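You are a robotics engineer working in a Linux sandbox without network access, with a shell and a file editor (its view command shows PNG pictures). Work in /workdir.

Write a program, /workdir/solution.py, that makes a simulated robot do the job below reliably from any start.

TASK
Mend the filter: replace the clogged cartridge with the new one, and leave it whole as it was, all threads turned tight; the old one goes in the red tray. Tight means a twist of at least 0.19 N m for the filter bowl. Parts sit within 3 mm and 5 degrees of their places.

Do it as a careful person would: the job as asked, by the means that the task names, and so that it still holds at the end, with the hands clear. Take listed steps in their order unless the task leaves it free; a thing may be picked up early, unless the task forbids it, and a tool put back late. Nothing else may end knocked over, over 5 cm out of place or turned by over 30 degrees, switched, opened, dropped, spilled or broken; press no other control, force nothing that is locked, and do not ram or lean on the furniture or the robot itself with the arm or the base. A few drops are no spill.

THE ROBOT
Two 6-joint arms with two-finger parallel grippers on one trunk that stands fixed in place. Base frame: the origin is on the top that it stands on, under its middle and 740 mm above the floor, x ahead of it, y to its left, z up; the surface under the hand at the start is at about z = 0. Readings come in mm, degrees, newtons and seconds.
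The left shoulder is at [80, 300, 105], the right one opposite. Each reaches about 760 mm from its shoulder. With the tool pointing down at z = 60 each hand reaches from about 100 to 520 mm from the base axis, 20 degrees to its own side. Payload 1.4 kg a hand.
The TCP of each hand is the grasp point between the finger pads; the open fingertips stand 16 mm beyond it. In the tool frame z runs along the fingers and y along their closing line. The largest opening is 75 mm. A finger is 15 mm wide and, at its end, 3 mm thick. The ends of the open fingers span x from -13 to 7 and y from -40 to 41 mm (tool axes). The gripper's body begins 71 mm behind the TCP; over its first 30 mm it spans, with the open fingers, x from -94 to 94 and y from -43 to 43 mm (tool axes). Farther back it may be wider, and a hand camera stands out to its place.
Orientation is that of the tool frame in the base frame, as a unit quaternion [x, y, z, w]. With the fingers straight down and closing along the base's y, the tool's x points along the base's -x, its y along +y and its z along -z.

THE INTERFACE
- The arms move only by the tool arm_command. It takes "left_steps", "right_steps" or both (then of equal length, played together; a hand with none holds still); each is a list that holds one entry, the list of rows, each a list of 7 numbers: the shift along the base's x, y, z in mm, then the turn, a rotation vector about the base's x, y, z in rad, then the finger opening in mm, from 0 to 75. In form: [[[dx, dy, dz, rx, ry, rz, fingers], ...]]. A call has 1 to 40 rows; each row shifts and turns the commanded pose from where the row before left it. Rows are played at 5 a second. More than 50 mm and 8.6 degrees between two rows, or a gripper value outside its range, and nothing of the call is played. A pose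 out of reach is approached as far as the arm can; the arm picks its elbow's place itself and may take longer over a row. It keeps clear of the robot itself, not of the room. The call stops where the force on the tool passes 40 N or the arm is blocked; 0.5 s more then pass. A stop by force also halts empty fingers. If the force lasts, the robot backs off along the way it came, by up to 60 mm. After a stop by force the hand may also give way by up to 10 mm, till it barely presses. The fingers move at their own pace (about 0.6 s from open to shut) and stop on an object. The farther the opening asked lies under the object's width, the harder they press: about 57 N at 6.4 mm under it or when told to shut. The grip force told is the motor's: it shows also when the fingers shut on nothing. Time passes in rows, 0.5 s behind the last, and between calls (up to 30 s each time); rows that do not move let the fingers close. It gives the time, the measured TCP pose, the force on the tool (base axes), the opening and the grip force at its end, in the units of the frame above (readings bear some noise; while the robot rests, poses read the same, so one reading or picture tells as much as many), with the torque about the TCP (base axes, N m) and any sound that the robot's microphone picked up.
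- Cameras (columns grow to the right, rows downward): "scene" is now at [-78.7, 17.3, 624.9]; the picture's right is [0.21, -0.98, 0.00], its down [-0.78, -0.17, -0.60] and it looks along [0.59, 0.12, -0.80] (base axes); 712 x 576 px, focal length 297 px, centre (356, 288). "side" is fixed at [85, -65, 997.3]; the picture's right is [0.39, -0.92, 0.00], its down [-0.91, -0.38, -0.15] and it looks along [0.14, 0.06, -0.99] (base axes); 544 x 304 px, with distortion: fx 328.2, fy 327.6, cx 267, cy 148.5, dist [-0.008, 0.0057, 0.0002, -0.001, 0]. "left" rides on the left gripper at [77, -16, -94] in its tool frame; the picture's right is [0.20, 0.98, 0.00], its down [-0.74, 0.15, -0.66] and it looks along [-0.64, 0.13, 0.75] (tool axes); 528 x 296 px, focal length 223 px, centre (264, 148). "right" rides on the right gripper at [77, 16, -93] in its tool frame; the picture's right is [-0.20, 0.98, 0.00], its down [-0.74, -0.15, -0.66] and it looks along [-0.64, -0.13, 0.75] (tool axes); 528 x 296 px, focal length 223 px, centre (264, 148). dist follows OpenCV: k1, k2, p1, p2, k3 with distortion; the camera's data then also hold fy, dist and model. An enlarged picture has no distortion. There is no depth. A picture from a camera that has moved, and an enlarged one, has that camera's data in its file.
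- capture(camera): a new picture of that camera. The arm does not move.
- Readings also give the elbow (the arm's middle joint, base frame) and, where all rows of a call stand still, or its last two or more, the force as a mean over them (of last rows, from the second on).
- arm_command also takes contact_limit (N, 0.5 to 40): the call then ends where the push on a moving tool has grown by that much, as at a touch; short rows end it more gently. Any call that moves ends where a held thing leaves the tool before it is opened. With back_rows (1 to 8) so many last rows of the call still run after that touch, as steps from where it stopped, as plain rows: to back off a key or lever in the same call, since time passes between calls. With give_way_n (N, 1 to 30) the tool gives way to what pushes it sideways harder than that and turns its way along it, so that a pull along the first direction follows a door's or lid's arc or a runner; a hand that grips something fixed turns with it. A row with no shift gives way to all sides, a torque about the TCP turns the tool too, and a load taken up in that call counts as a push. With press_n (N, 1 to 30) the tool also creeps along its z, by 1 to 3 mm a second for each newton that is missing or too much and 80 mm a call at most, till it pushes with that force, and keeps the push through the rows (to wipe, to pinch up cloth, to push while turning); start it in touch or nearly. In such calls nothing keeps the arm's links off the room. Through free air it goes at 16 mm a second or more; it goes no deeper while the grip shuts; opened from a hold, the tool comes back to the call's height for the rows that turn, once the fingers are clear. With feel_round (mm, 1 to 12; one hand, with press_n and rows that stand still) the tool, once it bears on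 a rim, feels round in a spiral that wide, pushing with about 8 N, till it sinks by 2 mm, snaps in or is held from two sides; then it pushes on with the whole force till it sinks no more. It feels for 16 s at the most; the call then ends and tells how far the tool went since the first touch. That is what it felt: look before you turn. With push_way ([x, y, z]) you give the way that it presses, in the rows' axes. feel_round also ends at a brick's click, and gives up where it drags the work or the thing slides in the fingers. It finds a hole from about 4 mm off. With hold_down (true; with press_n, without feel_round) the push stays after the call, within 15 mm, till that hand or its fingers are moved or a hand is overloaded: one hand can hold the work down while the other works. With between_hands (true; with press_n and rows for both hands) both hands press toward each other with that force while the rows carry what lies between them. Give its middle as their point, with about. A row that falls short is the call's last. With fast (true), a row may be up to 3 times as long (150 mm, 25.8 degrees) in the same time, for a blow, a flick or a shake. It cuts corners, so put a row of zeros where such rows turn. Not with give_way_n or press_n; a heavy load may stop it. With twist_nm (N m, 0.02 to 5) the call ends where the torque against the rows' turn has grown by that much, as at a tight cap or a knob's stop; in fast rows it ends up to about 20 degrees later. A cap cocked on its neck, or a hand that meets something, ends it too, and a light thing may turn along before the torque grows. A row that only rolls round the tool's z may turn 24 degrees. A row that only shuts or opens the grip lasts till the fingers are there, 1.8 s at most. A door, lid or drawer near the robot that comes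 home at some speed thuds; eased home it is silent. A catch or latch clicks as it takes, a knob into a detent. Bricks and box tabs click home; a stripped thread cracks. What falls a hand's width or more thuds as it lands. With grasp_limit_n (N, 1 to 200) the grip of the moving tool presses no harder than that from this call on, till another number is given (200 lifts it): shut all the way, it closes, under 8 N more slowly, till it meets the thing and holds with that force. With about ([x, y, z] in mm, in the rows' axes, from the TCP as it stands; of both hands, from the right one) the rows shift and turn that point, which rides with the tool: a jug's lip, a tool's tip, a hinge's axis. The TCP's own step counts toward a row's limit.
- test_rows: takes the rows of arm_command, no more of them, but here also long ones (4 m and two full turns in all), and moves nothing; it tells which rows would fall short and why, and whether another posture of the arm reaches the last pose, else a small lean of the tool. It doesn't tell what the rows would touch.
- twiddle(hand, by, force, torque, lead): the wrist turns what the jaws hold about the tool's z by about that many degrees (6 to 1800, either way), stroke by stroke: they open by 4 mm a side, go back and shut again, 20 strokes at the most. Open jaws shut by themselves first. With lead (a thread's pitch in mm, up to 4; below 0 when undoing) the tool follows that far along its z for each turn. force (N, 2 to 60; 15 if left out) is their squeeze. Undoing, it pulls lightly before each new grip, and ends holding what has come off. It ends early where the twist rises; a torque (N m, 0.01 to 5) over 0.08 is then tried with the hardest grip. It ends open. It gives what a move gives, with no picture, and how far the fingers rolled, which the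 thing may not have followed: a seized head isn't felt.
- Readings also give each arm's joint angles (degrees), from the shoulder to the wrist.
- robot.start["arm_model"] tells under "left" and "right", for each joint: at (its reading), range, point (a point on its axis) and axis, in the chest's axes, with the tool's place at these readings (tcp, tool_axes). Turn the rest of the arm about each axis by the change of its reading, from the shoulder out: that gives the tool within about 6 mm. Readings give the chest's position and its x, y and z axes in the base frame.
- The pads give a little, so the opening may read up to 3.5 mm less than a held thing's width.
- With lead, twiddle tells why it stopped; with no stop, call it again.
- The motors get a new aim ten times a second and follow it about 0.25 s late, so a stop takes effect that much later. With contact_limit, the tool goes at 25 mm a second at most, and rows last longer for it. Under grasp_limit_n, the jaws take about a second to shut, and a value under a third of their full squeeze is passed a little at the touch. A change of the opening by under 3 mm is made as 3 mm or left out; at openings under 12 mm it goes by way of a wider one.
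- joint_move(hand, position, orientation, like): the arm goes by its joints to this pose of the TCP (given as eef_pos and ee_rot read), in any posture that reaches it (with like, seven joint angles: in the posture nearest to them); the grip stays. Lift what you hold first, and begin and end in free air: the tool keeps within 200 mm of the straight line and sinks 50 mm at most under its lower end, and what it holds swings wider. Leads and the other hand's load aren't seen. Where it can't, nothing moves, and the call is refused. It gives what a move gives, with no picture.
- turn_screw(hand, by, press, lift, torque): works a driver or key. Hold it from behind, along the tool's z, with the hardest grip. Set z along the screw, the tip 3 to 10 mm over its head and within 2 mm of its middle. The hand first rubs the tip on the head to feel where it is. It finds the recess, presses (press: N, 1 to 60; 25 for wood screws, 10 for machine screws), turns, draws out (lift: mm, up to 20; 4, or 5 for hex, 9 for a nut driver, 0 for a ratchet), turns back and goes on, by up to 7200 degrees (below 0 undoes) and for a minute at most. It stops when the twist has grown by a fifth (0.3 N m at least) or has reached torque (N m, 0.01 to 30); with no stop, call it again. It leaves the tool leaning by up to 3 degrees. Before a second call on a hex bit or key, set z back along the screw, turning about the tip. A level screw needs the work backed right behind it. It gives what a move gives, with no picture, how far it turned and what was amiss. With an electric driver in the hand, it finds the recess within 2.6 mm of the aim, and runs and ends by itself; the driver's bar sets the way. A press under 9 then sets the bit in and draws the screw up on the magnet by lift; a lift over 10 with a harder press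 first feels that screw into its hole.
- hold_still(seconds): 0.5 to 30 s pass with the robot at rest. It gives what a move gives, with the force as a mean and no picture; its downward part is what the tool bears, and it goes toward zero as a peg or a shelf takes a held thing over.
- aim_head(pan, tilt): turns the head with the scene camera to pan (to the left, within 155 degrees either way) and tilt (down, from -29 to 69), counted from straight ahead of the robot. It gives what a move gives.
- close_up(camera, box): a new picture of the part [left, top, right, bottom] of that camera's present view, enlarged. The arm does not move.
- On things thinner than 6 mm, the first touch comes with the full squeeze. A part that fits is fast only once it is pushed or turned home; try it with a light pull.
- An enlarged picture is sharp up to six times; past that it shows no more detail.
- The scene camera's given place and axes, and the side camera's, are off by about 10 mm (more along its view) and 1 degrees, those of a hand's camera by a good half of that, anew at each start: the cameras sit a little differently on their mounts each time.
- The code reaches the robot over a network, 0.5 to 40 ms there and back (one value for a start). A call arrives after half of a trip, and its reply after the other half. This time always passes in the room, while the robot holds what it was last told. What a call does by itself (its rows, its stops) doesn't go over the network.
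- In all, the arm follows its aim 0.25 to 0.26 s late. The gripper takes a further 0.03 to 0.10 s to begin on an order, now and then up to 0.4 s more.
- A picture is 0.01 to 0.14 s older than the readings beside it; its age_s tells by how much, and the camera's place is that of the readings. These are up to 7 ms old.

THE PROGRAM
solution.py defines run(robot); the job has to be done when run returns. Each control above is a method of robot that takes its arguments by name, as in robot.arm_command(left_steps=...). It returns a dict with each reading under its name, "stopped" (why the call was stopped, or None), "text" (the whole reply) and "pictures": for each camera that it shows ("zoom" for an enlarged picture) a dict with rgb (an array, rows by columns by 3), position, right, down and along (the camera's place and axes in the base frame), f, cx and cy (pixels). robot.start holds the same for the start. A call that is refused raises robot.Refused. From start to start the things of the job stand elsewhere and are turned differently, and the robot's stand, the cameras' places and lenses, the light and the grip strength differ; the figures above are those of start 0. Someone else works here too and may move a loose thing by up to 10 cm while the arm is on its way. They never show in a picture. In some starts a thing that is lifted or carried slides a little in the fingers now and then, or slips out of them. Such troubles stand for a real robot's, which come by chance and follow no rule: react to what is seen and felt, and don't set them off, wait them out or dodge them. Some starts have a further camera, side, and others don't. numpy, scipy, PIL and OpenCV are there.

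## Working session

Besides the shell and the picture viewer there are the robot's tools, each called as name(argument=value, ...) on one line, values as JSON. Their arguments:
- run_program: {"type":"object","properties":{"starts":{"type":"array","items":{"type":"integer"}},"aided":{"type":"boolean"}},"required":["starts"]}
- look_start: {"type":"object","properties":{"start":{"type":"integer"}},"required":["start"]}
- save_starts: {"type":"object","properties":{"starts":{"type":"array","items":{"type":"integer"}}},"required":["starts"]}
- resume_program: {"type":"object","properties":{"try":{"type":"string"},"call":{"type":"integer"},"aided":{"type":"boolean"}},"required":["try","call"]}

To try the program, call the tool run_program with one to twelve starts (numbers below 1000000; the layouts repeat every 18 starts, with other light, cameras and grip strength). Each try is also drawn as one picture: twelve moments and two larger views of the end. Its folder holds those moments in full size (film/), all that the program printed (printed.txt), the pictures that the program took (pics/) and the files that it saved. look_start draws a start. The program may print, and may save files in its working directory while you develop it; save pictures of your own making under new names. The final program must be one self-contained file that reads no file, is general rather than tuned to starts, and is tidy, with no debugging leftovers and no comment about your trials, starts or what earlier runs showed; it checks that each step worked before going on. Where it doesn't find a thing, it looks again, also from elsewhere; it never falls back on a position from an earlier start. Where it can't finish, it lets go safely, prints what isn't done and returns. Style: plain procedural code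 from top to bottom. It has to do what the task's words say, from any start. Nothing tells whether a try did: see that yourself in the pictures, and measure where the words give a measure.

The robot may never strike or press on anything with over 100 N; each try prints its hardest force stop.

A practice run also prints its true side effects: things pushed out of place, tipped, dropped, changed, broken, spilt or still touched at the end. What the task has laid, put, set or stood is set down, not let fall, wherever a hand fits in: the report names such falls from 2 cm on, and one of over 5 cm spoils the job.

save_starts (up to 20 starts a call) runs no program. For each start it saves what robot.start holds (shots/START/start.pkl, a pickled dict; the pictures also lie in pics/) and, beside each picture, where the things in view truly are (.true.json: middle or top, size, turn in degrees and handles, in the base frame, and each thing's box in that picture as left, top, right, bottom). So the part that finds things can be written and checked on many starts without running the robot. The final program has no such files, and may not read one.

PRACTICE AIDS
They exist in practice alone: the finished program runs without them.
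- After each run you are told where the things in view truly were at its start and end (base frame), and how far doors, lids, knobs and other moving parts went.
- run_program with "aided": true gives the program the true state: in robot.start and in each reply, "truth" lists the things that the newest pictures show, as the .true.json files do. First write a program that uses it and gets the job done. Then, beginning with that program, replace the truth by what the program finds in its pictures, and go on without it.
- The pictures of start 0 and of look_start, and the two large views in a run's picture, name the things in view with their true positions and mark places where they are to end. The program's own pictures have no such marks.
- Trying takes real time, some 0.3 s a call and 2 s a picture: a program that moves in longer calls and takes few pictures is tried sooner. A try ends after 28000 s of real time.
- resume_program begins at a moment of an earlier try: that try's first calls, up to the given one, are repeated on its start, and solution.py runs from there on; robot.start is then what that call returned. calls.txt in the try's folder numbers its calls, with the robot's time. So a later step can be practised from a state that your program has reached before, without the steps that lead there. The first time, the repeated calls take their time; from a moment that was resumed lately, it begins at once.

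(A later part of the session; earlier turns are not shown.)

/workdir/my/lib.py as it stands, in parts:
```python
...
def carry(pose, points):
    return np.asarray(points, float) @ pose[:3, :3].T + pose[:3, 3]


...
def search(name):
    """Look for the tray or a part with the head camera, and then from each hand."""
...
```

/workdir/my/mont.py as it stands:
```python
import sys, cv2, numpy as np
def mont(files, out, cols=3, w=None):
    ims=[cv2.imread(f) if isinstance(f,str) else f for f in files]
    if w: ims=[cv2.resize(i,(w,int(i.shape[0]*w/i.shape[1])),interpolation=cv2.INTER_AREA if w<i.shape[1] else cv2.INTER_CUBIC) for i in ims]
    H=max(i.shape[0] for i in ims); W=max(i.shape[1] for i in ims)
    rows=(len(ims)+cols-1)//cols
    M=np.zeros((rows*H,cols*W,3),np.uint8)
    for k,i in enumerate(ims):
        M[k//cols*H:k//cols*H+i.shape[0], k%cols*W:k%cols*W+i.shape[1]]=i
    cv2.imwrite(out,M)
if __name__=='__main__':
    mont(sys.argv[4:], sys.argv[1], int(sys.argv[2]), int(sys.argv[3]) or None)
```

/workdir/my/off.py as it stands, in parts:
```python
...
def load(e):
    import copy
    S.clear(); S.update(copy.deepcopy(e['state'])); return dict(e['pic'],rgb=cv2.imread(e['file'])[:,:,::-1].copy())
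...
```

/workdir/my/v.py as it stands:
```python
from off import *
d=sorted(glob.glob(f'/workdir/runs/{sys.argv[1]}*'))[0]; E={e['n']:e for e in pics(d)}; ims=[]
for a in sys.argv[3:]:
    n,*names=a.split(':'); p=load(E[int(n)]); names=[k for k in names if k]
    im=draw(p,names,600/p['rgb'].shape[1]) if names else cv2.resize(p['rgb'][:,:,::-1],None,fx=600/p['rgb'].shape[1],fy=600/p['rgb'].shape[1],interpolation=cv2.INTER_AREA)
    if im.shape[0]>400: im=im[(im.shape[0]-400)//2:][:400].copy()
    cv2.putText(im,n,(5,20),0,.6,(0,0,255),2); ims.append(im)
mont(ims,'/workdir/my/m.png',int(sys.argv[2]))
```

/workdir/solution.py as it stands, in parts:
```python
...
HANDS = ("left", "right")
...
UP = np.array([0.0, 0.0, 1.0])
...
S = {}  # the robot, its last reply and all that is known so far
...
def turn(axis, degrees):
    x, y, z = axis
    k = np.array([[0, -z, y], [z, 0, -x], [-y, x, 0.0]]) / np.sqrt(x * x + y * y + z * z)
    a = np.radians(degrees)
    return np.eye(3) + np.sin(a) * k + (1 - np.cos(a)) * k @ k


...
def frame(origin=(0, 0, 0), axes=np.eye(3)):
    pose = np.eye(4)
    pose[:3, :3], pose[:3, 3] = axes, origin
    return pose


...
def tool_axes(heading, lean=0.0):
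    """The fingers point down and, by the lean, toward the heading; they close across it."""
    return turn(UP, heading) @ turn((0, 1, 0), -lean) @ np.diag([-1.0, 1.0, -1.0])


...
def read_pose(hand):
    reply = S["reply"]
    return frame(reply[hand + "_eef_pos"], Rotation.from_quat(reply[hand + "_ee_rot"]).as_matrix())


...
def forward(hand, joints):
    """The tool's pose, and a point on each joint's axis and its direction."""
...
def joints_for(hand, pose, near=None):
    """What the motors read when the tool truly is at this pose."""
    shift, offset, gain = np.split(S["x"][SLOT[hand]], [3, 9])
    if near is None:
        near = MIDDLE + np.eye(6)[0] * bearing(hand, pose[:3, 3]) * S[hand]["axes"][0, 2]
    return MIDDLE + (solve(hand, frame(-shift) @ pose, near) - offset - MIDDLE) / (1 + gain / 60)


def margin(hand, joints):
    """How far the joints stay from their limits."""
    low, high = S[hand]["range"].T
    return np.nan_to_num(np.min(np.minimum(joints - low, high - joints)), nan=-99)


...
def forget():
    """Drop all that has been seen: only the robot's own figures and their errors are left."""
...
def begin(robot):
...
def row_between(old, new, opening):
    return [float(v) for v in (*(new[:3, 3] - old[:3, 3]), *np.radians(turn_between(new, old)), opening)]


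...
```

```bash
cd /workdir; grep -n "pull_apart\|STOPPED\|TROUBLE" runs/019_start7/log.txt | head -12; awk '/> remove_cap/{f=1} f{print} /take_stock/{if(f) exit}' runs/019_start7/log.txt | cut -c1-260
```

```text
121:[133 220.2]   > pull_apart right old
141:[160 248.8]      STOPPED stopped in row 16 (left hand): the held thing left the tool; the commanded pose is now the measured one
143:[160 252.6]      TROUBLE stopped in row 16 (left hand): the held thing left the tool; the commanded pose is now the measured one
144:[160 252.6]     TROUBLE stopped in row 16 (left hand): the held thing left the tool; the commanded pose is now the measured one
145:[160 252.6]    TROUBLE stopped in row 16 (left hand): the held thing left the tool; the commanded pose is now the measured one
146:[160 252.6]   TROUBLE stopped in row 16 (left hand): the held thing left the tool; the commanded pose is now the measured one
209:[201 277.4]    TROUBLE the old cartridge was not found
210:[201 277.4]   TROUBLE the old cartridge was not found
259:[226 287.1]    TROUBLE the old cartridge was not found
260:[226 287.1]   TROUBLE the old cartridge was not found
309:[251 297.0]    TROUBLE the old cartridge was not found
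310:[251 297.0]   TROUBLE the old cartridge was not found
[122 210.4]  > remove_cap
[122 210.4]   > pick cap 45
[122 210.4]    > rest left
[123 211.8]    set_fingers(1) right at [ 323.6 -129.   127.4] off [ 0.4 -0.3 -1.3] [-0.2  0.1 -0.1] F [0.7, -0.8, 0.3] T [0.01, -0.01, 0.01] w 65.7 0.0 q [ 32.   1. 103.  56.  88.  -1.]
[125 214.0]    observe 125 right ['head', 'board'] share 0.99 [ 0.  -2.2 -0.3] [-0.3  0.1 -0.1]
[126 214.0]    observe 126 right ['old', 'cap'] share 0.69 [-0.   0.3 -0.1] [-0. -0.  0.] old: est [ 0.1 -1.1 90.3] tilt 0.8 ERR [ 0.1 -1.1 -0.7] true tilt 0 cap: est [ -0.   -1.7 125.3] tilt 0.9 ERR [-0.  -1.7 -0.7] true tilt 0
[126 214.0]    observe 126 right ['old', 'cap'] share 0.69 [0.  0.3 0. ] [-0. -0.  0.] old: est [ 0.  -1.2 90.5] tilt 0.8 ERR [ 0.  -1.2 -0.5] true tilt 0 cap: est [ -0.1  -1.8 125.5] tilt 0.9 ERR [-0.1 -1.8 -0.5] true tilt 0
[126 214.0]    observe 126 right ['old', 'cap'] share 0.67 [0.  0.3 0.1] [-0. -0. -0.] old: est [ 0.  -1.3 90.7] tilt 0.8 ERR [ 0.  -1.3 -0.3] true tilt 0 cap: est [ -0.1  -1.8 125.7] tilt 0.9 ERR [-0.1 -1.8 -0.3] true tilt 0
[127 215.2]    reach(1) right at [244.9  47.4 155.8] off [ 0.2 -1.  -2.2] [-0.7  0.3 -0.1] F [1.2, 2.6, 0.2] T [-0.02, -0.01, -0.02] w 65.7 0.1 q [61. 26. 64. 76. 88. -1.]
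[129 216.9]    reach(2) right at [245.1  47.7 142.2] off [ 0.4 -0.7  1.1] [ 0.   0.1 -0.2] F [0.7, 1.1, 1.5] T [-0.02, 0.01, -0.03] w 65.7 0.0 q [61. 25. 69. 72. 87. -1.]
[130 217.6]    reach(1) right at [245.2  48.7 137.9] off [0.4 0.2 0.9] [ 0.2  0.1 -0.2] F [0.6, 1.3, 1.3] T [-0.03, -0.02, 0.01] w 65.7 0.0 q [61. 25. 70. 71. 87. -1.]
[131 218.7]    set_fingers(1) right at [245.3  47.6 138.2] off [ 0.5 -0.8  1.1] [ 0.1 -0.   0.2] F [1.3, 2.1, 1.6] T [-0.03, 0.01, -0.03] w 38.6 54.0 q [61. 24. 70. 71. 87. -1.]
[133 220.2]   observe 133 right ['old'] share 0.45 [0. 0. 0.] [0. 0. 0.] old: est [ 0.1  0.  91. ] tilt 0.0 ERR [ -0.9  -1.  -46. ] true tilt 1
[133 220.2]   observe 133 right ['old'] share 0.43 [0. 0. 0.] [0. 0. 0.] old: est [ 0.1  0.  95.5] tilt 0.0 ERR [ -0.9  -1.  -41.5] true tilt 1
[133 220.2]   observe 133 right ['old'] share 0.41 [0. 0. 0.] [0. 0. 0.] old: est [  0.1   0.  100. ] tilt 0.0 ERR [ -0.9  -1.  -37. ] true tilt 1
[133 220.2]   > pull_apart right old
[133 220.2]    > meet right old
[134 220.2]     observe 134 right ['old', 'cap'] share 0.92 [-0.  0.  0.] [ 0.  0. -0.] old: est [  1.2  -0.4 136.3] tilt 0.9 ERR [ 0.2 -1.4 -0.7] true tilt 1 cap: est [  1.   -0.9 171.3] tilt 1.0 ERR [ 1.  -0.9 -0.7] true tilt 1
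[134 220.2]     observe 134 right ['old', 'cap'] share 0.92 [-0.  -0.   0.1] [ 0. -0. -0.] old: est [  1.2  -0.3 136.2] tilt 0.9 ERR [ 0.2 -1.3 -0.8] true tilt 1 cap: est [  1.1  -0.8 171.3] tilt 0.9 ERR [ 1.1 -0.8 -0.7] true tilt 1
[134 220.2]     > rest left
[137 228.2]     reach(2) right at [266.4 -33.4 214.9] off [-0.6 -0.1 -0.1] [ 0.1 -0.  -0. ] F [0.1, -0.1, -0.5] T [-0.03, 0.02, 0.02] w 38.6 54.0 q [ 22. -14. 153. -51.  33.  87.]
[138 228.2]     observe 138 right ['old', 'cap'] share 0.91 [-0. -0. -0.] [-0. -0.  0.] old: est [ 24.1 -37.7 215. ] tilt 90.2 ERR [2.1 1.3 1. ] true tilt 90 cap: est [ 24.1 -72.8 214.9] tilt 90.2 ERR [1.1 1.2 0.9] true tilt 90
[138 228.2]     observe 138 right ['old', 'cap'] share 0.92 [-0. -0. -0.] [ 0. -0.  0.] old: est [ 24.  -37.7 215. ] tilt 90.2 ERR [2.  1.3 1. ] true tilt 90 cap: est [ 24.  -72.8 214.9] tilt 90.2 ERR [1.  1.2 0.9] true tilt 90
[139 229.4]     set_fingers(1) left at [283.6 357.9 237.1] off [ 0.9  0.4 -2.9] [ 0.5  0.5 -0.8] F [-0.4, -0.3, 1.0] T [0.01, -0.01, 0.02] w 74.8 0.1 q [-14. -17.  93.  76.  89.   3.]
[142 235.2]     reach(2) left at [256.3 108.  215.8] off [0.1 0.1 0.6] [-0.2 -0.3 -0.1] F [0.3, 0.2, -0.3] T [0.02, 0.0, 0.0] w 74.8 0.0 q [  6. -22. 158. -50.  14.  94.]
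[143 235.2]     observe 143 left ['old', 'cap'] share 0.82 [-1.5  1.6  0.3] [-0.   0.1 -0.8] old: est [ 22.1 -38.7 213.8] tilt 90.0 ERR [ 0.1  0.3 -0.2] true tilt 90 cap: est [ 22.4 -73.8 213.7] tilt 90.0 ERR [-0.6  0.2 -0.3] true tilt 90
[145 237.2]     reach(2) left at [259.5  72.7 212.8] off [ 0.1 -0.4 -1. ] [-0.1 -0.1  0. ] F [0.1, 0.6, -0.5] T [-0.02, -0.01, -0.02] w 74.8 0.0 q [ 15. -19. 157. -52.  24.  94.]
[146 237.2]     observe 146 left ['old', 'cap'] share 0.86 [-1.5  0.3 -0.3] [-0.1 -0.4 -0.2] old: est [ 21.2 -39.1 213. ] tilt 89.8 ERR [-0.8 -0.1 -1. ] true tilt 90 cap: est [ 21.6 -74.1 213.2] tilt 89.8 ERR [-1.4 -0.1 -0.8] true tilt 90
[147 238.4]     reach(1) left at [263.5  42.4 212.9] off [ 0.1 -1.  -0. ] [ 0.1 -0.1  0.2] F [-1.2, 0.8, 1.0] T [0.0, 0.03, -0.01] w 74.8 0.2 q [ 22. -15. 154. -53.  32.  94.]
[148 239.1]     reach(1) left at [264.2  36.6 212.7] off [-0.2 -0.9 -0.2] [-0.3  0.1  0.1] F [-1.1, 1.3, -0.1] T [-0.04, 0.0, -0.04] w 74.8 0.0 q [ 23. -14. 154. -54.  33.  95.]
[149 240.4]     set_fingers(1) left at [264.3  36.5 212.7] off [-0.1 -1.  -0.2] [-0.3  0.1  0.1] F [-1.0, 0.9, -0.1] T [0.0, 0.01, -0.03] w 30.4 53.5 q [ 23. -14. 154. -54.  33.  95.]
[150 241.3]    set_fingers(1) right at [263.6 -35.  212.9] off [-0.6 -0.3 -0.4] [ 0.1  0.1 -0. ] F [-0.2, 0.1, -1.2] T [0.01, -0.02, -0.03] w 38.6 53.7 q [ 22. -14. 153. -51.  33.  87.]
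[159 248.8]   > park cap
[159 248.8]    > set_down cap board
[159 248.8]     > rest left
[160 248.8]      STOPPED stopped in row 16 (left hand): the held thing left the tool; the commanded pose is now the measured one
[160 248.8]      TEXT ['heard: thud', 'stopped in row 16 (left hand): the held thing left the tool; the commanded pose is now the measured one']
[160 252.6]      TROUBLE stopped in row 16 (left hand): the held thing left the tool; the commanded pose is now the measured one
[160 252.6]     TROUBLE stopped in row 16 (left hand): the held thing left the tool; the commanded pose is now the measured one
[160 252.6]    TROUBLE stopped in row 16 (left hand): the held thing left the tool; the commanded pose is now the measured one
[160 252.6]   TROUBLE stopped in row 16 (left hand): the held thing left the tool; the commanded pose is now the measured one
[160 252.6]  > take_stock
```

```bash
cd /workdir; ls runs/019_start7 runs/019_start7/film; sed -n 150,162p runs/019_start7/calls.txt | cut -c1-400; cd my; python3 v.py 019_start7 3 138 143 146 161 162 163 2>&1 | tail -3
```

```text
runs/019_start7:
calls.txt
dev.pkl
film
film.png
log.txt
pics
printed.txt
solution.py

runs/019_start7/film:
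00_0s.png
01_19s.png
02_40s.png
03_78s.png
04_104s.png
05_131s.png
06_173s.png
07_215s.png
08_266s.png
09_315s.png
10_354s.png
11_388s.png
150 241.3 s arm_command
151 242.1 s arm_command
152 242.8 s arm_command
153 243.5 s arm_command
154 244.2 s arm_command
155 244.9 s arm_command
156 245.9 s arm_command
157 246.6 s arm_command
158 247.7 s arm_command
159 248.8 s arm_command
160 252.6 s arm_command
161 253.9 s arm_command
162 254.6 s arm_command
    n,*names=a.split(':'); p=load(E[int(n)]); names=[k for k in names if k]
                                  ~^^^^^^^^
KeyError: 161
```

```bash
cd /workdir; for d in runs/01[6-9]_*; do echo $d $(grep -c . $d/log.txt 2>/dev/null) $(grep "left the tool" $d/log.txt 2>/dev/null | grep STOPPED | cut -c1-60 | head -3); done; grep -n "^\[[0-9. ]*\]  \? \?>" runs/018_start7/log.txt | cut -c1-80 | head -40
```

```text
runs/016_start1 43
runs/017_start1 110 [454 616.5] STOPPED stopped in row 2 (right hand): the held
runs/018_start15 284
runs/018_start3 368 [228 322.0] STOPPED stopped in row 11 (right hand): the
runs/018_start5 258
runs/018_start7 97
runs/019_start0 359
runs/019_start1 875
runs/019_start10 741 [89 172.6] STOPPED stopped in row 16 (right hand): the he [111 204.6] STOPPED stopped in row 10 (right hand): the h [132 235.0] STOPPED stopped in row 9 (right hand): the he
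runs/019_start11 293
runs/019_start13 424 [119 220.0] STOPPED stopped in row 16 (right hand): the h [143 248.9] STOPPED stopped in row 23 (right hand): the h [166 278.5] STOPPED stopped in row 22 (right hand): the h
runs/019_start2 393 [112 211.2] STOPPED stopped in row 12 (right hand): the h [133 236.9] STOPPED stopped in row 23 (right hand): the h [153 263.7] STOPPED stopped in row 23 (right hand): the h
runs/019_start4 346 [89 171.1] STOPPED stopped in row 16 (right hand): the he [109 197.5] STOPPED stopped in row 23 (right hand): the h [131 232.2] STOPPED stopped in row 11 (right hand): the h
runs/019_start5 329
runs/019_start6 425 [90 174.0] STOPPED stopped in row 16 (right hand): the he [112 207.2] STOPPED stopped in row 1 (right hand): the he [135 234.4] STOPPED stopped in row 23 (right hand): the h
runs/019_start7 801 [160 248.8] STOPPED stopped in row 16 (left hand): the
runs/019_start8 435
runs/019_start9 432
1:[0 0.0]  > survey
2:[0 0.0]   > find_filter scene
5:[2 0.0]   > rest left
6:[3 2.6]   > rest right
7:[4 4.6]   > calibrate left
17:[13 15.9]   > calibrate right
27:[23 30.5]   > search tray
32:[25 33.9]   > search new
37:[27 33.9]  > remove_bowl
38:[27 33.9]   > unscrew
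47:[31 38.4]  > recover
50:[35 43.4]   > search tray
62:[41 47.2]  > remove_bowl
63:[41 47.2]   > unscrew
72:[45 52.0]  > recover
75:[49 57.0]   > search tray
87:[55 60.9]  > remove_bowl
88:[55 60.9]   > unscrew
```

View /workdir/runs/019_start7/film/08_266s.png

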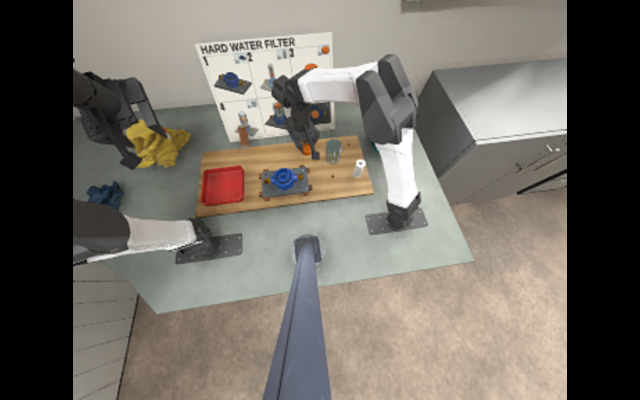

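```bash
cd /workdir; cut -c1-700 runs/022_start11/log.txt | tail -30; python3 - <<'E'
import pickle,numpy as np
st=pickle.load(open('/workdir/shots/0/start.pkl','rb'))
for k,v in st['arm_model']['right'].items(): print(k,np.round(v,2).tolist())
E
```

```text
left_joint angles: [-15.5, -16.2, 0.0, 92.6, 79.9, 89.5, 0.8]
left_elbow: [8.1, 285.9, 359.0]
right_eef_pos: [239.4, -266.7, 44.6]
right_ee_rot: [-0.055, 0.991, 0.027, 0.119]
right_contact_force: [-0.4, 0.2, -0.6]
right_wrist_torque: [0.0, -0.01, 0.0]
right_grip_width: 38.6
right_gripper_force: 50.3
right_joint angles: [8.3, -21.6, 0.0, 139.6, 48.0, 88.1, 2.1]
right_elbow: [-15.8, -311.0, 350.9]
right hand out of reach, approached as far as the arm can: row 1 (row 1: the arm would meet the robot's body; short by 7.0 mm and 0.0 degrees)
right joints allow a turn about the tool's z of: [130.0, 0.0]
chest position: [-0.2, 0.0, 104.9]
chest axes: [[1.0, 0.0, 0.0], [0.0, 1.0, 0.0], [0.0, 0.0, 1.0]]
head pan, tilt: [15.2, 58.5]
[155 241.7]  TEXT ['every row is in reach']
[155 241.7]  [  8. -22. 140.  48.  88.   2.] ['every row is in reach']
[156 241.7]  TEXT ["right hand would fall short: row 1 (row 1: the arm would meet the robot's body; short by 13.0 mm and 2.0 degrees; no clear posture reaches the last pose from here; it does with the tool turned by [-15.0, -2.0, -3.0] degrees about the base axes)"]
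[156 241.7]  [  8. -22. 142.  48.  88.   2.] ["right hand would fall short: row 1 (row 1: the arm would meet the robot's body; short by 13.0 mm and 2.0 degrees; no clear posture reaches the last pose from here; it does with the tool turned by [-15.0, -2.0, -3.0] degrees about the base axes)"]
[157 241.7]  TEXT ["right hand would fall short: row 1 (row 1: the arm would meet the robot's body; short by 34.0 mm and 5.0 degrees; no clear posture reaches the last pose from here; it does with the tool turned by [-12.0, 9.0, -1.0] degrees about the base axes)"]
[157 241.7]  [  8. -22. 145.  48.  88.   2.] ["right hand would fall short: row 1 (row 1: the arm would meet the robot's body; short by 34.0 mm and 5.0 degrees; no clear posture reaches the last pose from here; it does with the tool turned by [-12.0, 9.0, -1.0] degrees about the base axes)"]
[158 241.7]  TEXT ["right hand would fall short: row 1 (row 1: the arm would meet the robot's body; short by 17.0 mm and 3.0 degrees; no clear posture reaches the last pose from here; it does with the tool turned by [-11.0, 9.0, -3.0] degrees about the base axes)"]
[158 241.7]  [  8. -30. 145.  48.  88.   2.] ["right hand would fall short: row 1 (row 1: the arm would meet the robot's body; short by 17.0 mm and 3.0 degrees; no clear posture reaches the last pose from here; it does with the tool turned by [-11.0, 9.0, -3.0] degrees about the base axes)"]
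[159 241.7]  TEXT ["right hand would fall short: row 1 (row 1: the arm would meet the robot's body; short by 22.0 mm and 12.0 degrees; no clear posture reaches the last pose from here; it does with the tool turned by [-11.0, 10.0, -4.0] degrees about the base axes)"]
[159 241.7]  [  8. -38. 145.  48.  88.   2.] ["right hand would fall short: row 1 (row 1: the arm would meet the robot's body; short by 22.0 mm and 12.0 degrees; no clear posture reaches the last pose from here; it does with the tool turned by [-11.0, 10.0, -4.0] degrees about the base axes)"]
[160 241.7]  TEXT ["right hand would fall short: row 1 (row 1: the arm would meet the robot's body; short by 34.0 mm and 6.0 degrees; no clear posture reaches the last pose from here; it does with the tool turned by [-28.0, -3.0, -10.0] degrees about the base axes)"]
[160 241.7]  [  8. -38. 150.  48.  88.   2.] ["right hand would fall short: row 1 (row 1: the arm would meet the robot's body; short by 34.0 mm and 6.0 degrees; no clear posture reaches the last pose from here; it does with the tool turned by [-28.0, -3.0, -10.0] degrees about the base axes)"]
[161 241.7]  TEXT ["right hand would fall short: row 1 (row 1: the arm would meet the robot's body; short by 94.0 mm and 4.0 degrees; no clear posture reaches the last pose from here; it does with the tool turned by [-15.0, -2.0, -3.0] degrees about the base axes)"]
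[161 241.7]  [  8. -38. 135.  73.  88.   2.] ["right hand would fall short: row 1 (row 1: the arm would meet the robot's body; short by 94.0 mm and 4.0 degrees; no clear posture reaches the last pose from here; it does with the tool turned by [-15.0, -2.0, -3.0] degrees about the base axes)"]
[161 241.7]  real 26.142234086990356 cpu 1.035908515
at [0.4, 26.51, 0.0, 73.63, 81.91, 89.7, 0.34]
range [[-148.0, 173.0], [-88.0, 118.0], [0.0, 0.0], [2.0, 175.0], [-88.0, 88.0], [2.0, 178.0], [-118.0, 118.0]]
point [[60.0, -300.0, -40.9], [80.0, -299.8, 0.0], [80.0, -299.8, 0.0], [197.8, -299.0, 236.3], [449.6, -297.3, 252.2], [486.4, -297.1, 176.8], [445.7, -297.2, 143.0]]
axis [[0.0, 0.0, 1.0], [-0.01, 1.0, 0.0], [0.0, 0.0, 0.0], [-0.01, 1.0, 0.0], [-0.01, 1.0, 0.0], [-1.0, -0.01, 0.04], [-0.04, 0.0, -1.0]]Traceback (most recent call last):
  File "<stdin>", line 3, in <module>
    return _wrapfunc(a, 'round', decimals=decimals, out=out)
    return _wrapit(obj, method, *args, **kwds)
    result = getattr(arr, method)(*args, **kwds)
numpy._core._exceptions._UFuncOutputCastingError: Cannot cast ufunc 'multiply' output from dtype('float64') to dtype('bool') with casting rule 'same_kind'
```

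```bash
cd /workdir; for s in 4 8 9 10 11; do echo == $s; grep -n -B2 "robot's body\|out of reach" runs/019_start$s/log.txt | grep -v observe | cut -c1-420 | head -12; done
```

```text
== 4
137-[133 238.8]    > rest left
138-[133 238.8]    > rest right
139:[134 239.5]     TROUBLE out of reach
140:[134 239.5]    TROUBLE out of reach
141:[134 239.5]   TROUBLE out of reach
--
196-[175 297.5]    > rest left
197-[175 297.5]    > rest right
198:[176 298.2]     TROUBLE out of reach
199:[176 298.2]    TROUBLE out of reach
200:[176 298.2]   TROUBLE out of reach
--
== 8
171-[194 280.0]    reach(1) right at [ 157.9 -226.4  105.5] off [-0.7 -0.2 -1.7] [-0.3  0.3  0.5] F [-0.3, 0.4, 0.1] T [-0.08, 0.02, -0.05] w 58.0 0.0 q [ 37. -33. 131.  70.  87.  -5.]
172:[195 280.8]    TROUBLE out of reach
173:[195 280.8]   TROUBLE out of reach
--
191-[207 289.8]    reach(1) right at [ 158.6 -225.5  107.6] off [-0.1  1.4  0.3] [-0.2  0.1  0.2] F [0.8, -0.1, 1.6] T [-0.02, 0.0, -0.01] w 58.0 0.0 q [ 37. -33. 130.  71.  87.  -5.]
192:[208 290.5]    TROUBLE out of reach
193:[208 290.5]   TROUBLE out of reach
--
211-[220 299.5]    reach(1) right at [ 159.  -227.5  106.4] off [ 0.4 -0.7 -1. ] [ 0.2  0.1 -0.1] F [-0.8, 0.8, 0.9] T [0.06, 0.02, -0.05] w 58.0 0.0 q [ 36. -33. 131.  70.  87.  -6.]
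212:[221 300.2]    TROUBLE out of reach
213:[221 300.2]   TROUBLE out of reach
--
== 9
168-[187 269.8]    reach(1) right at [ 168.9 -246.9  107.1] off [ 1.4 -1.5  0.2] [ 0.2 -0.1 -0.6] F [-0.9, -0.2, 0.6] T [-0.02, 0.01, 0.01] w 58.3 0.2 q [ 27. -32. 131.  74.  90.  -1.]
169:[188 270.6]    TROUBLE out of reach
170:[188 270.6]   TROUBLE out of reach
--
188-[200 279.7]    reach(1) right at [ 167.  -245.5  108. ] off [-0.6  0.   0.9] [-0.  -0.2 -0.2] F [0.2, 0.8, 0.4] T [0.0, 0.05, 0.03] w 58.3 0.2 q [ 28. -33. 130.  74.  91.   0.]
189:[201 280.5]    TROUBLE out of reach
190:[201 280.5]   TROUBLE out of reach
--
208-[213 289.1]    reach(1) right at [ 170.3 -246.9  107.4] off [ 2.6 -1.3  0.3] [-0.1  0.1 -0. ] F [0.5, 0.0, 0.8] T [0.02, 0.04, 0.01] w 58.3 0.1 q [ 27. -32. 130.  74.  91.  -1.]
209:[214 289.8]    TROUBLE out of reach
210:[214 289.8]   TROUBLE out of reach
--
== 10
198-[195 319.9]    > set_down bowl board
199-[195 319.9]     > rest left
200:[196 323.6]     TROUBLE out of reach
201:[196 323.6]    TROUBLE out of reach
202:[196 323.6]   TROUBLE out of reach
203-[196 323.6]  > take_stock
204:[197 325.5]   TROUBLE out of reach
--
373-[373 502.7]    reach(2) right at [ 201.7 -371.7  118.3] off [0.3 0.2 0.1] [-0.4  0.  -0.2] F [-1.7, -0.6, -1.7] T [0.01, 0.0, 0.07] w 74.9 0.1 q [-24. -29. 128.  67.  92.   1.]
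374:[374 503.8]    TROUBLE out of reach
375:[374 503.8]   TROUBLE out of reach
--
== 11
141-[153 240.9]     reach(1) right at [ 233.8 -276.3   44.5] off [-1.1 -0.   2.7] [-0.2  0.4  0.6] F [0.1, 0.5, 0.0] T [-0.02, 0.02, -0.02] w 38.6 49.7 q [  8. -22. 139.  48.  88.   2.]
142:[154 241.7]     TROUBLE out of reach
143:[154 241.7]    TROUBLE out of reach
144:[154 241.7]   TROUBLE out of reach
--
152-[159 246.1]     reach(1) right at [ 236.3 -276.3   42.9] off [ 1.3 -0.1  1.3] [ 0.1 -0.  -0.1] F [-0.1, 0.2, 0.8] T [0.03, 0.04, -0.01] w 38.6 49.9 q [  8. -22. 140.  47.  88.   3.]
153:[160 246.8]     TROUBLE out of reach
154:[160 246.8]    TROUBLE out of reach
155:[160 246.8]   TROUBLE out of reach
--
163:[165 251.1]     TROUBLE out of reach
164:[165 251.1]    TROUBLE out of reach
```

```bash
cd /workdir; cat > my/e30.py <<'E'


def run(robot):
    import pickle
    begin(robot); forget(); out=[]; rng=np.random.default_rng(5)
    for i in range(700):
        hand=HANDS[i%2]; side=np.sign(S[hand]['points'][0,1]); base=S[hand]['points'][0]*(1,1,0)
        az=-side*rng.uniform(-30,75); z=rng.choice([rng.uniform(15,130),rng.uniform(15,260)]); lean=rng.uniform(0,36) if i%10 else rng.uniform(30,100); swing=rng.choice([rng.uniform(-25,25),rng.uniform(-90,90)]); op=rng.choice([75,58,30])
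        poses=[frame(base+turn(UP,az)@(r,0,z),tool_axes(az+swing,lean)) for r in range(310,80,-6)]
        q=S[hand]['joints']; Q=[]
        for p in poses:
            q=joints_for(hand,p,Q[-1] if Q else None)
            if margin(hand,q)<1 and Q: break
            if margin(hand,q)>=1: Q.append(q)
        if len(Q)<2: continue
        P=[read_pose(hand)]+[forward(hand,q)[0] for q in Q]
        rows=[row_between(a,b,op) for a,b in zip(P,P[1:])]
        try: r=robot.test_rows(**{hand+'_steps':[rows]})
        except robot.Refused as e: print(e); continue
        out.append(dict(hand=hand,az=az,z=z,lean=lean,swing=swing,op=op,Q=np.array(Q),text=r['text']))
    pickle.dump((out,robot.start),open('self.pkl','wb')); print(len(out))
E
python3 - <<'E'
import glob
s=''.join(open(f).read() for f in sorted(glob.glob('/workdir/src/[0-9]*.py')))
open('/workdir/solution.py','w').write(s+open('/workdir/my/e30.py').read())
E
```

```text
(no output)
```

run_program(starts=[0], aided=true)

```text
start 0: the program ran to its end; ended at 25 s after 645 calls; force stops 0; side effects: none; picture: runs/023_start0/film.png
truly, at the start (base frame, mm): new cartridge middle [211.0, -148.0, 47.0], turned 58.0 degrees; centring cap middle [250.0, 0.0, 126.0], turned -90.0 degrees; filter bowl middle [250.0, 0.0, 98.0], turned -90.0 degrees; clogged cartridge middle [250.0, 0.0, 91.0], turned -90.0 degrees; scrap tray top [260.0, 205.0, 16.0], turned -90.0 degrees; teal t-shirt middle [389.0, -408.0, 29.0], its own corners (two of the hem, then the upper outer ends) [[443.0, -392.0, 1.0], [431.0, -455.0, 1.0], [397.0, -508.0, 2.0], [344.0, -392.0, 1.0]], the middle of its top edge [394.0, -462.0, 27.0], 21% lying open; red tray middle [260.0, 205.0, 27.0], turned -90.0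 degrees; yellow t-shirt middle [476.0, 456.0, 35.0], its own corners (two of the hem, then the upper outer ends) [[572.0, 470.0, 2.0], [485.0, 490.0, 2.0], [400.0, 523.0, 1.0], [515.0, 369.0, 1.0]], the middle of its top edge [390.0, 406.0, 9.0], 22% lying open; filter leaflet middle [567.0, 15.0, 133.0], turned -89.0 degrees; filter parts board middle [295.0, 0.0, 12.0], turned -90.0 degrees; filter head middle [250.0, 0.0, 42.0], turned -90.0 degrees
truly, at the end (base frame, mm): new cartridge middle [211.0, -148.0, 47.0], turned 58.0 degrees; centring cap middle [250.0, 0.0, 126.0], turned -90.0 degrees; filter bowl middle [250.0, 0.0, 98.0], turned -90.0 degrees; clogged cartridge middle [250.0, 0.0, 91.0], turned -90.0 degrees; scrap tray top [260.0, 205.0, 16.0], turned -90.0 degrees; teal t-shirt middle [389.0, -408.0, 29.0], its own corners (two of the hem, then the upper outer ends) [[443.0, -392.0, 1.0], [431.0, -455.0, 1.0], [397.0, -508.0, 2.0], [344.0, -392.0, 1.0]], the middle of its top edge [394.0, -462.0, 27.0], 21% lying open; red tray middle [260.0, 205.0, 27.0], turned -90.0 degrees; yellow t-shirt middle [476.0, 456.0, 35.0], its own corners (two of the hem, then the upper outer ends) [[572.0, 470.0, 2.0], [485.0, 490.0, 2.0], [400.0, 523.0, 1.0], [515.0, 369.0, 1.0]], the middle of its top edge [390.0, 406.0, 9.0], 22% lying open; filter leaflet middle [567.0, 15.0, 133.0], turned -89.0 degrees; filter parts board middle [295.0, 0.0, 12.0], turned -90.0 degrees; filter head middle [250.0, 0.0, 42.0], turned -90.0 degrees
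645
```

```bash
cd /workdir; cat > my/t40.py <<'E'
from off import *
import re,collections
out,st=pickle.load(open('/workdir/runs/023_start0/self.pkl','rb'))
class R: start=st
begin(R); forget()
C=collections.Counter()
for o in out[:14]: print(o['hand'],round(o['az']),round(o['z']),round(o['lean']),round(o['swing']),o['op'],len(o['Q']),o['text'][:330])
E
cd my; python3 t40.py
```

```text
left -55 141 34 -6 75 39 left hand would fall short: row 28, 29, 30, 31, 32, 33, 34, 35, 36, 37, 38, 39 (row 28: the arm would meet the robot's body; short by 4.0 mm and 0.0 degrees; no clear posture reaches the last pose from here; it does with the tool turned by [5.0, 13.0, -6.0] degrees about the base axes)
right -25 130 8 -3 30 39 every row is in reach
left -59 136 2 -41 58 38 every row is in reach
left -44 15 7 -9 75 39 left hand would fall short: row 23, 24, 25, 26, 27, 28, 29, 30, 31, 32, 33, 34, 35, 36, 37, 38, 39 (row 23: the arm would meet the robot's body; short by 4.0 mm and 0.0 degrees; no clear posture reaches the last pose from here)
right -14 95 29 -13 30 39 right hand would fall short: row 29, 30, 31, 32, 33, 34, 35, 36, 37, 38, 39 (row 29: the arm would meet the robot's body; short by 4.0 mm and 0.0 degrees; another posture of the arm reaches the last pose)
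left -23 73 34 -21 58 39 left hand would fall short: row 19, 20, 21, 22, 23, 24, 25, 26, 27, 28, 29, 30, 31, 32, 33, 34, 35, 36, 37, 38, 39 (row 19: the arm would meet the robot's body; short by 5.0 mm and 0.0 degrees; no clear posture reaches the last pose from here)
right 70 61 20 -13 30 39 right hand would fall short: row 27, 28, 29, 30, 31, 32, 33, 34, 35, 36, 37, 38, 39 (row 27: the arm would meet the robot's body; short by 6.0 mm and 0.0 degrees; no clear posture reaches the last pose from here)
left -42 68 4 24 30 39 every row is in reach
right 54 37 29 -6 58 39 right hand would fall short: row 20, 21, 22, 23, 24, 25, 26, 27, 28, 29, 30, 31, 32, 33, 34, 35, 36, 37, 38, 39 (row 20: the arm would meet the robot's body; short by 5.0 mm and 0.0 degrees; no clear posture reaches the last pose from here)
left -69 129 41 63 30 29 every row is in reach
right 28 70 11 -90 58 39 right hand would fall short: row 33, 34, 35, 36, 37, 38, 39 (row 33: the arm would meet the robot's body; short by 8.0 mm and 0.0 degrees; no clear posture reaches the last pose from here)
left -36 241 36 -16 75 32 every row is in reach
right 13 23 30 5 75 39 right hand would fall short: row 19, 20, 21, 22, 23, 24, 25, 26, 27, 28, 29, 30, 31, 32, 33, 34, 35, 36, 37, 38, 39 (row 19: the arm would meet the robot's body; short by 4.0 mm and 0.0 degrees; no clear posture reaches the last pose from here)
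left -22 41 10 -80 30 39 left hand would fall short: row 31, 32, 33, 34, 35, 36, 37, 38, 39 (row 31: the arm would meet the robot's body; short by 4.0 mm and 0.0 degrees; no clear posture reaches the last pose from here)
```

```bash
cd /workdir; cat > my/t40.py <<'E'
from off import *
import re,collections
from scipy.optimize import least_squares
out,st=pickle.load(open('/workdir/runs/023_start0/self.pkl','rb'))
class R: start=st
begin(R); forget()
C=collections.Counter(); B=[]; OK=[]
for o in out:
    m=re.search(r'\(row (\d+): ([^;]*);',o['text']); h=o['hand']
    k=int(m.group(1))-1 if m else len(o['Q']); C[m.group(2) if m else 'ok', k==0]+=1
    if m and 'body' in m.group(2) and k>0: B.append((h,(o['Q'][k]+o['Q'][k-1])/2,o))
    if m and ('body' not in m.group(2) or k==0): print(h,round(o['az']),round(o['z']),round(o['lean']),round(o['swing']),o['Q'][k].round(),m.group(0))
    OK+=[(h,o['Q'][j],o) for j in range(k-2,-1,-4)]
print(C)
def geo(L):
    T=[];P=[]
    for h,q,o in L:
        pose,pts,ax=forward(h,q); T.append(pose); P.append(pts)
    return np.array(T),np.array(P),np.array([1 if h=='right' else -1 for h,q,o in L])
pickle.dump((geo(B),geo(OK),B,OK),open('selfgeo.pkl','wb'))
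T,P,sd=geo(B)
for (h,q,o),t,p in list(zip(B,T,P))[:60]:
    cam=carry(t,S[h]['mount'][:3,3]); 
    f=lambda v:np.array([np.linalg.norm((v-p[0])[:2]),v[2]]).round()
    print(h,round(o['az']),round(o['lean']),round(o['swing']),o['op'],q.round(),'tcp',f(t[:3,3]),'cam',f(cam),'wrist',f(p[4]))
E
cd my; python3 t40.py
```

```text
right 74 18 27 -75 [ 81.  11. 118.  48. 117.  81.] (row 1: the arm would meet the robot's body;
Counter({("the arm would meet the robot's body", False): 465, ('ok', False): 179, ("the arm would meet the robot's body", True): 1})
left -55 34 -6 75 [ 51. -50. 133.  64.  85.  -8.] tcp [151. 141.] cam [ 34. 176.] wrist [129. 326.]
left -44 7 -9 75 [ 45. -12. 140.  45.  89.  -8.] tcp [181.  15.] cam [91. 98.] wrist [242. 191.]
right -14 29 -13 30 [ -9. -48. 141.  60.  99.  16.] tcp [145.  95.] cam [ 58. 140.] wrist [140. 281.]
left -23 34 -21 58 [ 16. -36. 144.  41.  75. -24.] tcp [205.  73.] cam [ 94. 108.] wrist [189. 256.]
right 70 20 -13 30 [ 71. -36. 143.  53.  95.  14.] tcp [157.  61.] cam [ 72. 122.] wrist [179. 245.]
right 54 29 -6 58 [ 55. -33. 150.  35.  94.   7.] tcp [199.  37.] cam [94. 82.] wrist [193. 223.]
right 28 11 -90 58 [ 23. -35. 140.  74. 101.  85.] tcp [121.  70.] cam [166. 146.] wrist [161. 243.]
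right 13 30 5 75 [ 11. -31. 153.  29.  87.  -5.] tcp [205.  23.] cam [92. 66.] wrist [195. 209.]
left -22 10 -80 30 [ 28. -31. 145.  63.  80. -73.] tcp [133.  41.] cam [133. 119.] wrist [176. 214.]
right -10 32 -1 30 [ -9. -34. 147.  35.  91.   1.] tcp [211.  54.] cam [99. 93.] wrist [194. 240.]
right 43 5 -14 75 [ 41. -20. 144.  51.  91.  12.] tcp [145.  25.] cam [ 76. 110.] wrist [212. 198.]
left -23 65 -22 30 [ -8. -59. 148.  39.  43. -30.] tcp [205. 146.] cam [ 95. 116.] wrist [122. 288.]
right 20 20 0 30 [ 20. -22. 146.  35.  90.   0.] tcp [199.  20.] cam [97. 81.] wrist [220. 205.]
right 74 11 -3 75 [ 74. -36. 134.  72.  90.   3.] tcp [115. 101.] cam [ 32. 178.] wrist [167. 280.]
left 28 25 -13 58 [-30. -27. 144.  38.  84. -13.] tcp [205.  43.] cam [95. 96.] wrist [212. 229.]
right 41 16 -11 30 [ 42. -35. 140.  59.  93.  11.] tcp [145.  73.] cam [ 62. 141.] wrist [179. 256.]
left 9 12 -20 58 [ -7. -35. 133.  70.  86. -19.] tcp [127.  99.] cam [ 37. 175.] wrist [175. 279.]
right -12 8 -4 30 [-12. -14. 142.  45.  90.   4.] tcp [175.  15.] cam [91. 97.] wrist [235. 191.]
left -11 59 -25 30 [-17. -54. 149.  40.  47. -34.] tcp [205. 124.] cam [ 96. 105.] wrist [136. 275.]
right -1 19 -85 75 [  5. -31. 145.  67. 109.  92.] tcp [133.  41.] cam [175. 104.] wrist [172. 212.]
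left -66 4 54 30 [ 55. -30. 148.  59.  93.  43.] tcp [115.  30.] cam [112. 118.] wrist [176. 201.]
right -23 9 -45 30 [-29. -40. 130.  83.  96.  38.] tcp [ 91. 122.] cam [ 85. 201.] wrist [142. 298.]
right 5 25 -30 58 [ 15. -54. 148.  67. 106.  37.] tcp [103.  64.] cam [ 70. 117.] wrist [116. 246.]
right 12 36 23 75 [  1. -40. 159.  30.  71. -28.] tcp [187.  18.] cam [79. 49.] wrist [166. 199.]
left -39 35 -17 30 [ 32. -36. 153.  31.  77. -20.] tcp [205.  37.] cam [90. 69.] wrist [183. 220.]
right -4 2 -22 30 [-10. -23. 147.  53.  91.  17.] tcp [121.  17.] cam [ 70. 107.] wrist [196. 186.]
left 28 21 -15 75 [-31. -46. 133.  73.  84. -16.] tcp [115. 122.] cam [ 13. 181.] wrist [134. 307.]
right 30 26 17 75 [ 26. -34. 140.  50.  81. -19.] tcp [187.  81.] cam [ 79. 130.] wrist [190. 266.]
left -55 9 3 58 [ 55. -32. 134.  69.  90.   2.] tcp [127.  92.] cam [ 42. 171.] wrist [182. 269.]
right 32 32 4 30 [ 30. -33. 151.  29.  87.  -5.] tcp [211.  36.] cam [96. 74.] wrist [193. 221.]
left 3 1 -44 75 [  9. -33. 135.  77.  89. -31.] tcp [97. 92.] cam [ 51. 183.] wrist [168. 260.]
right 69 13 -9 75 [ 69. -25. 141.  51.  92.   8.] tcp [163.  46.] cam [ 78. 120.] wrist [208. 226.]
left -44 3 -2 58 [ 45. -11. 139.  48.  90.  -2.] tcp [169.  17.] cam [ 87. 105.] wrist [243. 187.]
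left -69 28 -5 30 [ 67. -40. 135.  57.  87.  -6.] tcp [175. 113.] cam [ 62. 158.] wrist [170. 299.]
right -26 34 14 30 [-32. -40. 142.  45.  79. -16.] tcp [199.  92.] cam [ 84. 126.] wrist [177. 276.]
left -1 5 -11 58 [  3. -12. 140.  47.  89.  -9.] tcp [175.  16.] cam [ 88. 102.] wrist [242. 190.]
right 6 36 -17 30 [ 15. -48. 156.  39. 104.  21.] tcp [175.  42.] cam [84. 73.] wrist [150. 224.]
right 16 7 23 30 [ 21. -38. 131.  80.  88. -18.] tcp [ 91. 115.] cam [ 19. 198.] wrist [152. 290.]
left -26 3 80 30 [ 12. -28. 149.  58.  93.  65.] tcp [127.  20.] cam [154. 109.] wrist [177. 189.]
right -25 32 62 75 [-48. -35. 152.  60.  58. -84.] tcp [133.  27.] cam [114.  65.] wrist [157. 193.]
left -27 31 -7 75 [ 24. -40. 138.  51.  85.  -8.] tcp [187. 103.] cam [ 71. 143.] wrist [173. 288.]
right 69 3 -64 58 [ 56. -28. 140.  67.  92.  51.] tcp [127.  61.] cam [133. 151.] wrist [186. 230.]
right 14 30 -37 30 [ 32. -51. 150.  63. 114.  51.] tcp [121.  57.] cam [ 91. 100.] wrist [127. 236.]
right 67 16 57 58 [ 66. -32. 139.  64.  76. -57.] tcp [145.  68.] cam [107. 136.] wrist [182. 246.]
left 20 37 19 30 [ -8. -50. 153.  44. 108.  26.] tcp [169.  55.] cam [84. 83.] wrist [143. 236.]
left 30 12 -19 30 [-29. -16. 143.  42.  86. -18.] tcp [187.  16.] cam [93. 91.] wrist [234. 196.]
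right 56 12 57 58 [ 58. -23. 147.  49.  80. -54.] tcp [157.  15.] cam [115.  90.] wrist [201. 192.]
left -54 20 -43 75 [ 50. -35. 149.  52.  75. -46.] tcp [145.  33.] cam [82. 94.] wrist [172. 213.]
right -16 9 -83 75 [-25. -37. 129.  85.  99.  74.] tcp [109. 121.] cam [147. 201.] wrist [152. 294.]
left 29 30 -1 58 [-29. -34. 140.  44.  90.  -1.] tcp [205.  83.] cam [ 93. 125.] wrist [194. 268.]
left -46 58 11 75 [ 64. -64. 145.  45. 114.  16.] tcp [187. 152.] cam [ 83. 136.] wrist [ 97. 310.]
left 23 34 88 30 [  2. -25. 141.  78. 121. 116.] tcp [127.  54.] cam [182.  88.] wrist [175. 207.]
right 58 31 -63 30 [ 79. -36. 141.  72. 121.  84.] tcp [133.  75.] cam [146. 115.] wrist [159. 242.]
left 17 5 6 58 [-19. -36. 134.  77.  90.   5.] tcp [91. 99.] cam [ 27. 186.] wrist [160. 272.]
left -5 15 12 30 [  5. -25. 145.  45.  93.  12.] tcp [169.  28.] cam [85. 98.] wrist [208. 209.]
right -13 17 -38 58 [-10. -47. 147.  66. 101.  39.] tcp [103.  56.] cam [ 82. 122.] wrist [135. 237.]
right -26 32 15 30 [-31. -34. 155.  29.  79. -18.] tcp [199.  22.] cam [86. 59.] wrist [184. 206.]
left -20 10 49 30 [ 14. -38. 142.  69.  97.  43.] tcp [109.  69.] cam [101. 148.] wrist [159. 245.]
right 24 4 24 58 [ 28. -16. 137.  56.  89. -20.] tcp [163.  42.] cam [ 83. 130.] wrist [233. 214.]
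left -29 0 -28 75 [ 35. -18. 136.  62.  90. -22.] tcp [145.  53.] cam [ 72. 146.] wrist [223. 220.]
```

```bash
cd /workdir; cat > my/t41.py <<'E'
from off import *
from scipy.optimize import least_squares
(T,P,sd),(T2,P2,sd2),B,OK=pickle.load(open('selfgeo.pkl','rb'))
def clear(v,T,P,sd):
    top,off=v[0],v[1]; out=[]
    for x,y,z,r in v[2:].reshape(-1,4):
        c=T[:,:3,3]+T[:,:3,0]*x+T[:,:3,1]*(y*sd)[:,None]+T[:,:3,2]*z
        a=P[:,0,:2]+(P[:,1,:2]-P[:,0,:2])*off
        out.append(np.hypot(np.linalg.norm(c[:,:2]-a,axis=1),np.maximum(c[:,2]-top,0))-r)
    return np.array(out)
for v0 in ([95,0,77,16,-93,95,0,0,-60,130],[95,0,77,16,-93,95,0,0,-60,130,0,0,0,100],[95,0,77,16,-93,95,0,40,-80,100,0,-40,-80,100,0,0,0,100]):
    r=least_squares(lambda v:np.r_[clear(v,T,P,sd).min(0),np.minimum(clear(v,T2,P2,sd2).min(0),0)],np.array(v0,float),loss='soft_l1',f_scale=2)
    c=clear(r.x,T,P,sd); print(r.x.round(1),np.bincount(c.argmin(0)),np.percentile(c.min(0),[0,1,5,50,95,99,100]),np.percentile(clear(r.x,T2,P2,sd2).min(0),[0,.1,1]))
E
cd my; python3 t41.py
```

```text
[ 100.3    0.1   89.1   20.1 -102.1   75.8  -48.3    1.8  -43.9  138.5] [288 177] [-23.9 -14.7  -8.3   0.5  16.1  37.2  48.8] [-15.9 -11.2  -1. ]
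[ 100.3    0.1   89.    20.1 -102.1   75.8  -48.3    1.8  -43.9  138.5 -196.    -3.5   40.6  189.4] [288 177] [-23.9 -14.7  -8.3   0.5  16.1  37.2  48.8] [-15.9 -11.2  -1. ]
[  101.      0.2    88.     20.1  -101.8    74.8  9647.5  6272.4 -5051.2  -416.1   -73.    -70.    -92.6    56.2   -48.7     1.8   -44.1   136.8] [289   0   0 176] [-24.1 -14.7  -8.2   0.6  16.2  36.8  48.5] [-15.7 -11.2  -0.9]
```

```bash
cd /workdir; cat > my/t41.py <<'E'
from off import *
from scipy.optimize import least_squares
(T,P,sd),(T2,P2,sd2),B,OK=pickle.load(open('selfgeo.pkl','rb'))
def clear(v,T,P,sd):
    top,off=v[0],v[1]; out=[]
    for x,y,z,r in v[2:].reshape(-1,4):
        c=T[:,:3,3]+T[:,:3,0]*x+T[:,:3,1]*(y*sd)[:,None]+T[:,:3,2]*z
        a=P[:,0,:2]+(P[:,1,:2]-P[:,0,:2])*off
        out.append(np.hypot(np.linalg.norm(c[:,:2]-a,axis=1),np.maximum(c[:,2]-top,0))-r)
    return np.array(out)
rng=np.random.default_rng(0); best=[]
for K in (3,4,5):
  for tr in range(6):
    v0=np.r_[100,0,89,20,-102,76,np.c_[rng.uniform(-80,80,K-1),rng.uniform(-40,40,K-1),rng.uniform(-110,0,K-1),rng.uniform(80,110,K-1)].ravel()]
    r=least_squares(lambda v:np.r_[clear(v,T,P,sd).min(0),np.minimum(clear(v,T2,P2,sd2).min(0),0),(v-v0)*.01],v0,loss='soft_l1',f_scale=4,max_nfev=60)
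    c=clear(r.x,T,P,sd); best.append((r.cost,K,r.x,c))
for K in (3,4,5):
    cost,K,x,c=min([b for b in best if b[1]==K],key=lambda b:b[0]); print(round(cost),x.round(1),np.bincount(c.argmin(0)),np.percentile(c.min(0),[0,1,5,50,95,99,100]))
for i in np.argsort(-c.min(0))[:12]:
    h,q,o=B[i]; print(h,round(o['az']),round(o['lean']),round(o['swing']),o['op'],q.round(),round(o['z']),c[:,i].round())
E
cd my; OMP_NUM_THREADS=1 python3 t41.py
```

```text
6607 [  84.3   -0.8   98.7   21.9  -95.7   87.3   43.8  -23.3 -183.2   80.7  -44.     2.1  -34.1  154.8] [281   9 175] [-22.1 -14.2  -8.5   0.4  13.   28.3  46. ]
5383 [ 105.8    1.3   81.8   15.7 -104.4   58.6  -54.1    0.8  -40.   118.2   80.4   17.7  -61.5   44.7   -4.5   19.4 -104.2   83.8] [206 144  79  36] [-27.1 -14.7  -8.6   0.4  12.1  27.5  41. ]
4412 [ 101.     0.9   85.6   16.1 -106.2   62.8   16.3   67.5  -50.8   42.   -55.5   -4.7  -66.9  121.8  -38.6    0.1    0.4  108.5   84.9   19.5  -65.    50.9] [196  43  77  51  98] [-27.3 -11.2  -6.7   0.2  11.3  28.   42.8]
left -75 82 -11 58 [ 55. -74. 173.   0.  59.  -5.] 122 [ 43. 129.  66. 128.  95.]
right 70 31 -8 58 [ 72. -21. 149.  21.  95.   8.] 18 [ 40. 163. 113. 147.  73.]
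left -73 32 -54 75 [ 57. -27. 152.  44.  60. -67.] 15 [50. 37. 46. 71. 54.]
left -28 57 22 58 [ 50. -54. 162.  25. 126.  28.] 64 [ 32. 145.  53. 106.  67.]
left -31 62 19 58 [ 53. -59. 162.  23. 126.  22.] 86 [ 30. 145.  57. 110.  71.]
right 56 12 57 58 [ 58. -23. 147.  49.  80. -54.] 15 [42. 27. 45. 54. 48.]
left -74 16 -79 30 [ 73. -25. 143.  60.  75. -80.] 38 [84. 26. 32. 41. 86.]
left -47 67 2 58 [ 50. -66. 169.  10.  95.   2.] 83 [ 25. 137.  64. 124.  75.]
right 63 34 0 75 [ 63. -26. 151.  21.  90.  -0.] 26 [ 25. 145. 104. 140.  60.]
left -56 0 -47 58 [ 67. -23. 136.  67.  90. -36.] 70 [40. 23. 41. 35. 24.]
left -73 77 -24 75 [ 32. -67. 168.  17.  28. -25.] 107 [ 19.  90.  46. 102.  63.]
right 65 9 57 58 [ 70. -28. 137.  65.  83. -51.] 68 [51. 18. 41. 41. 43.]
```

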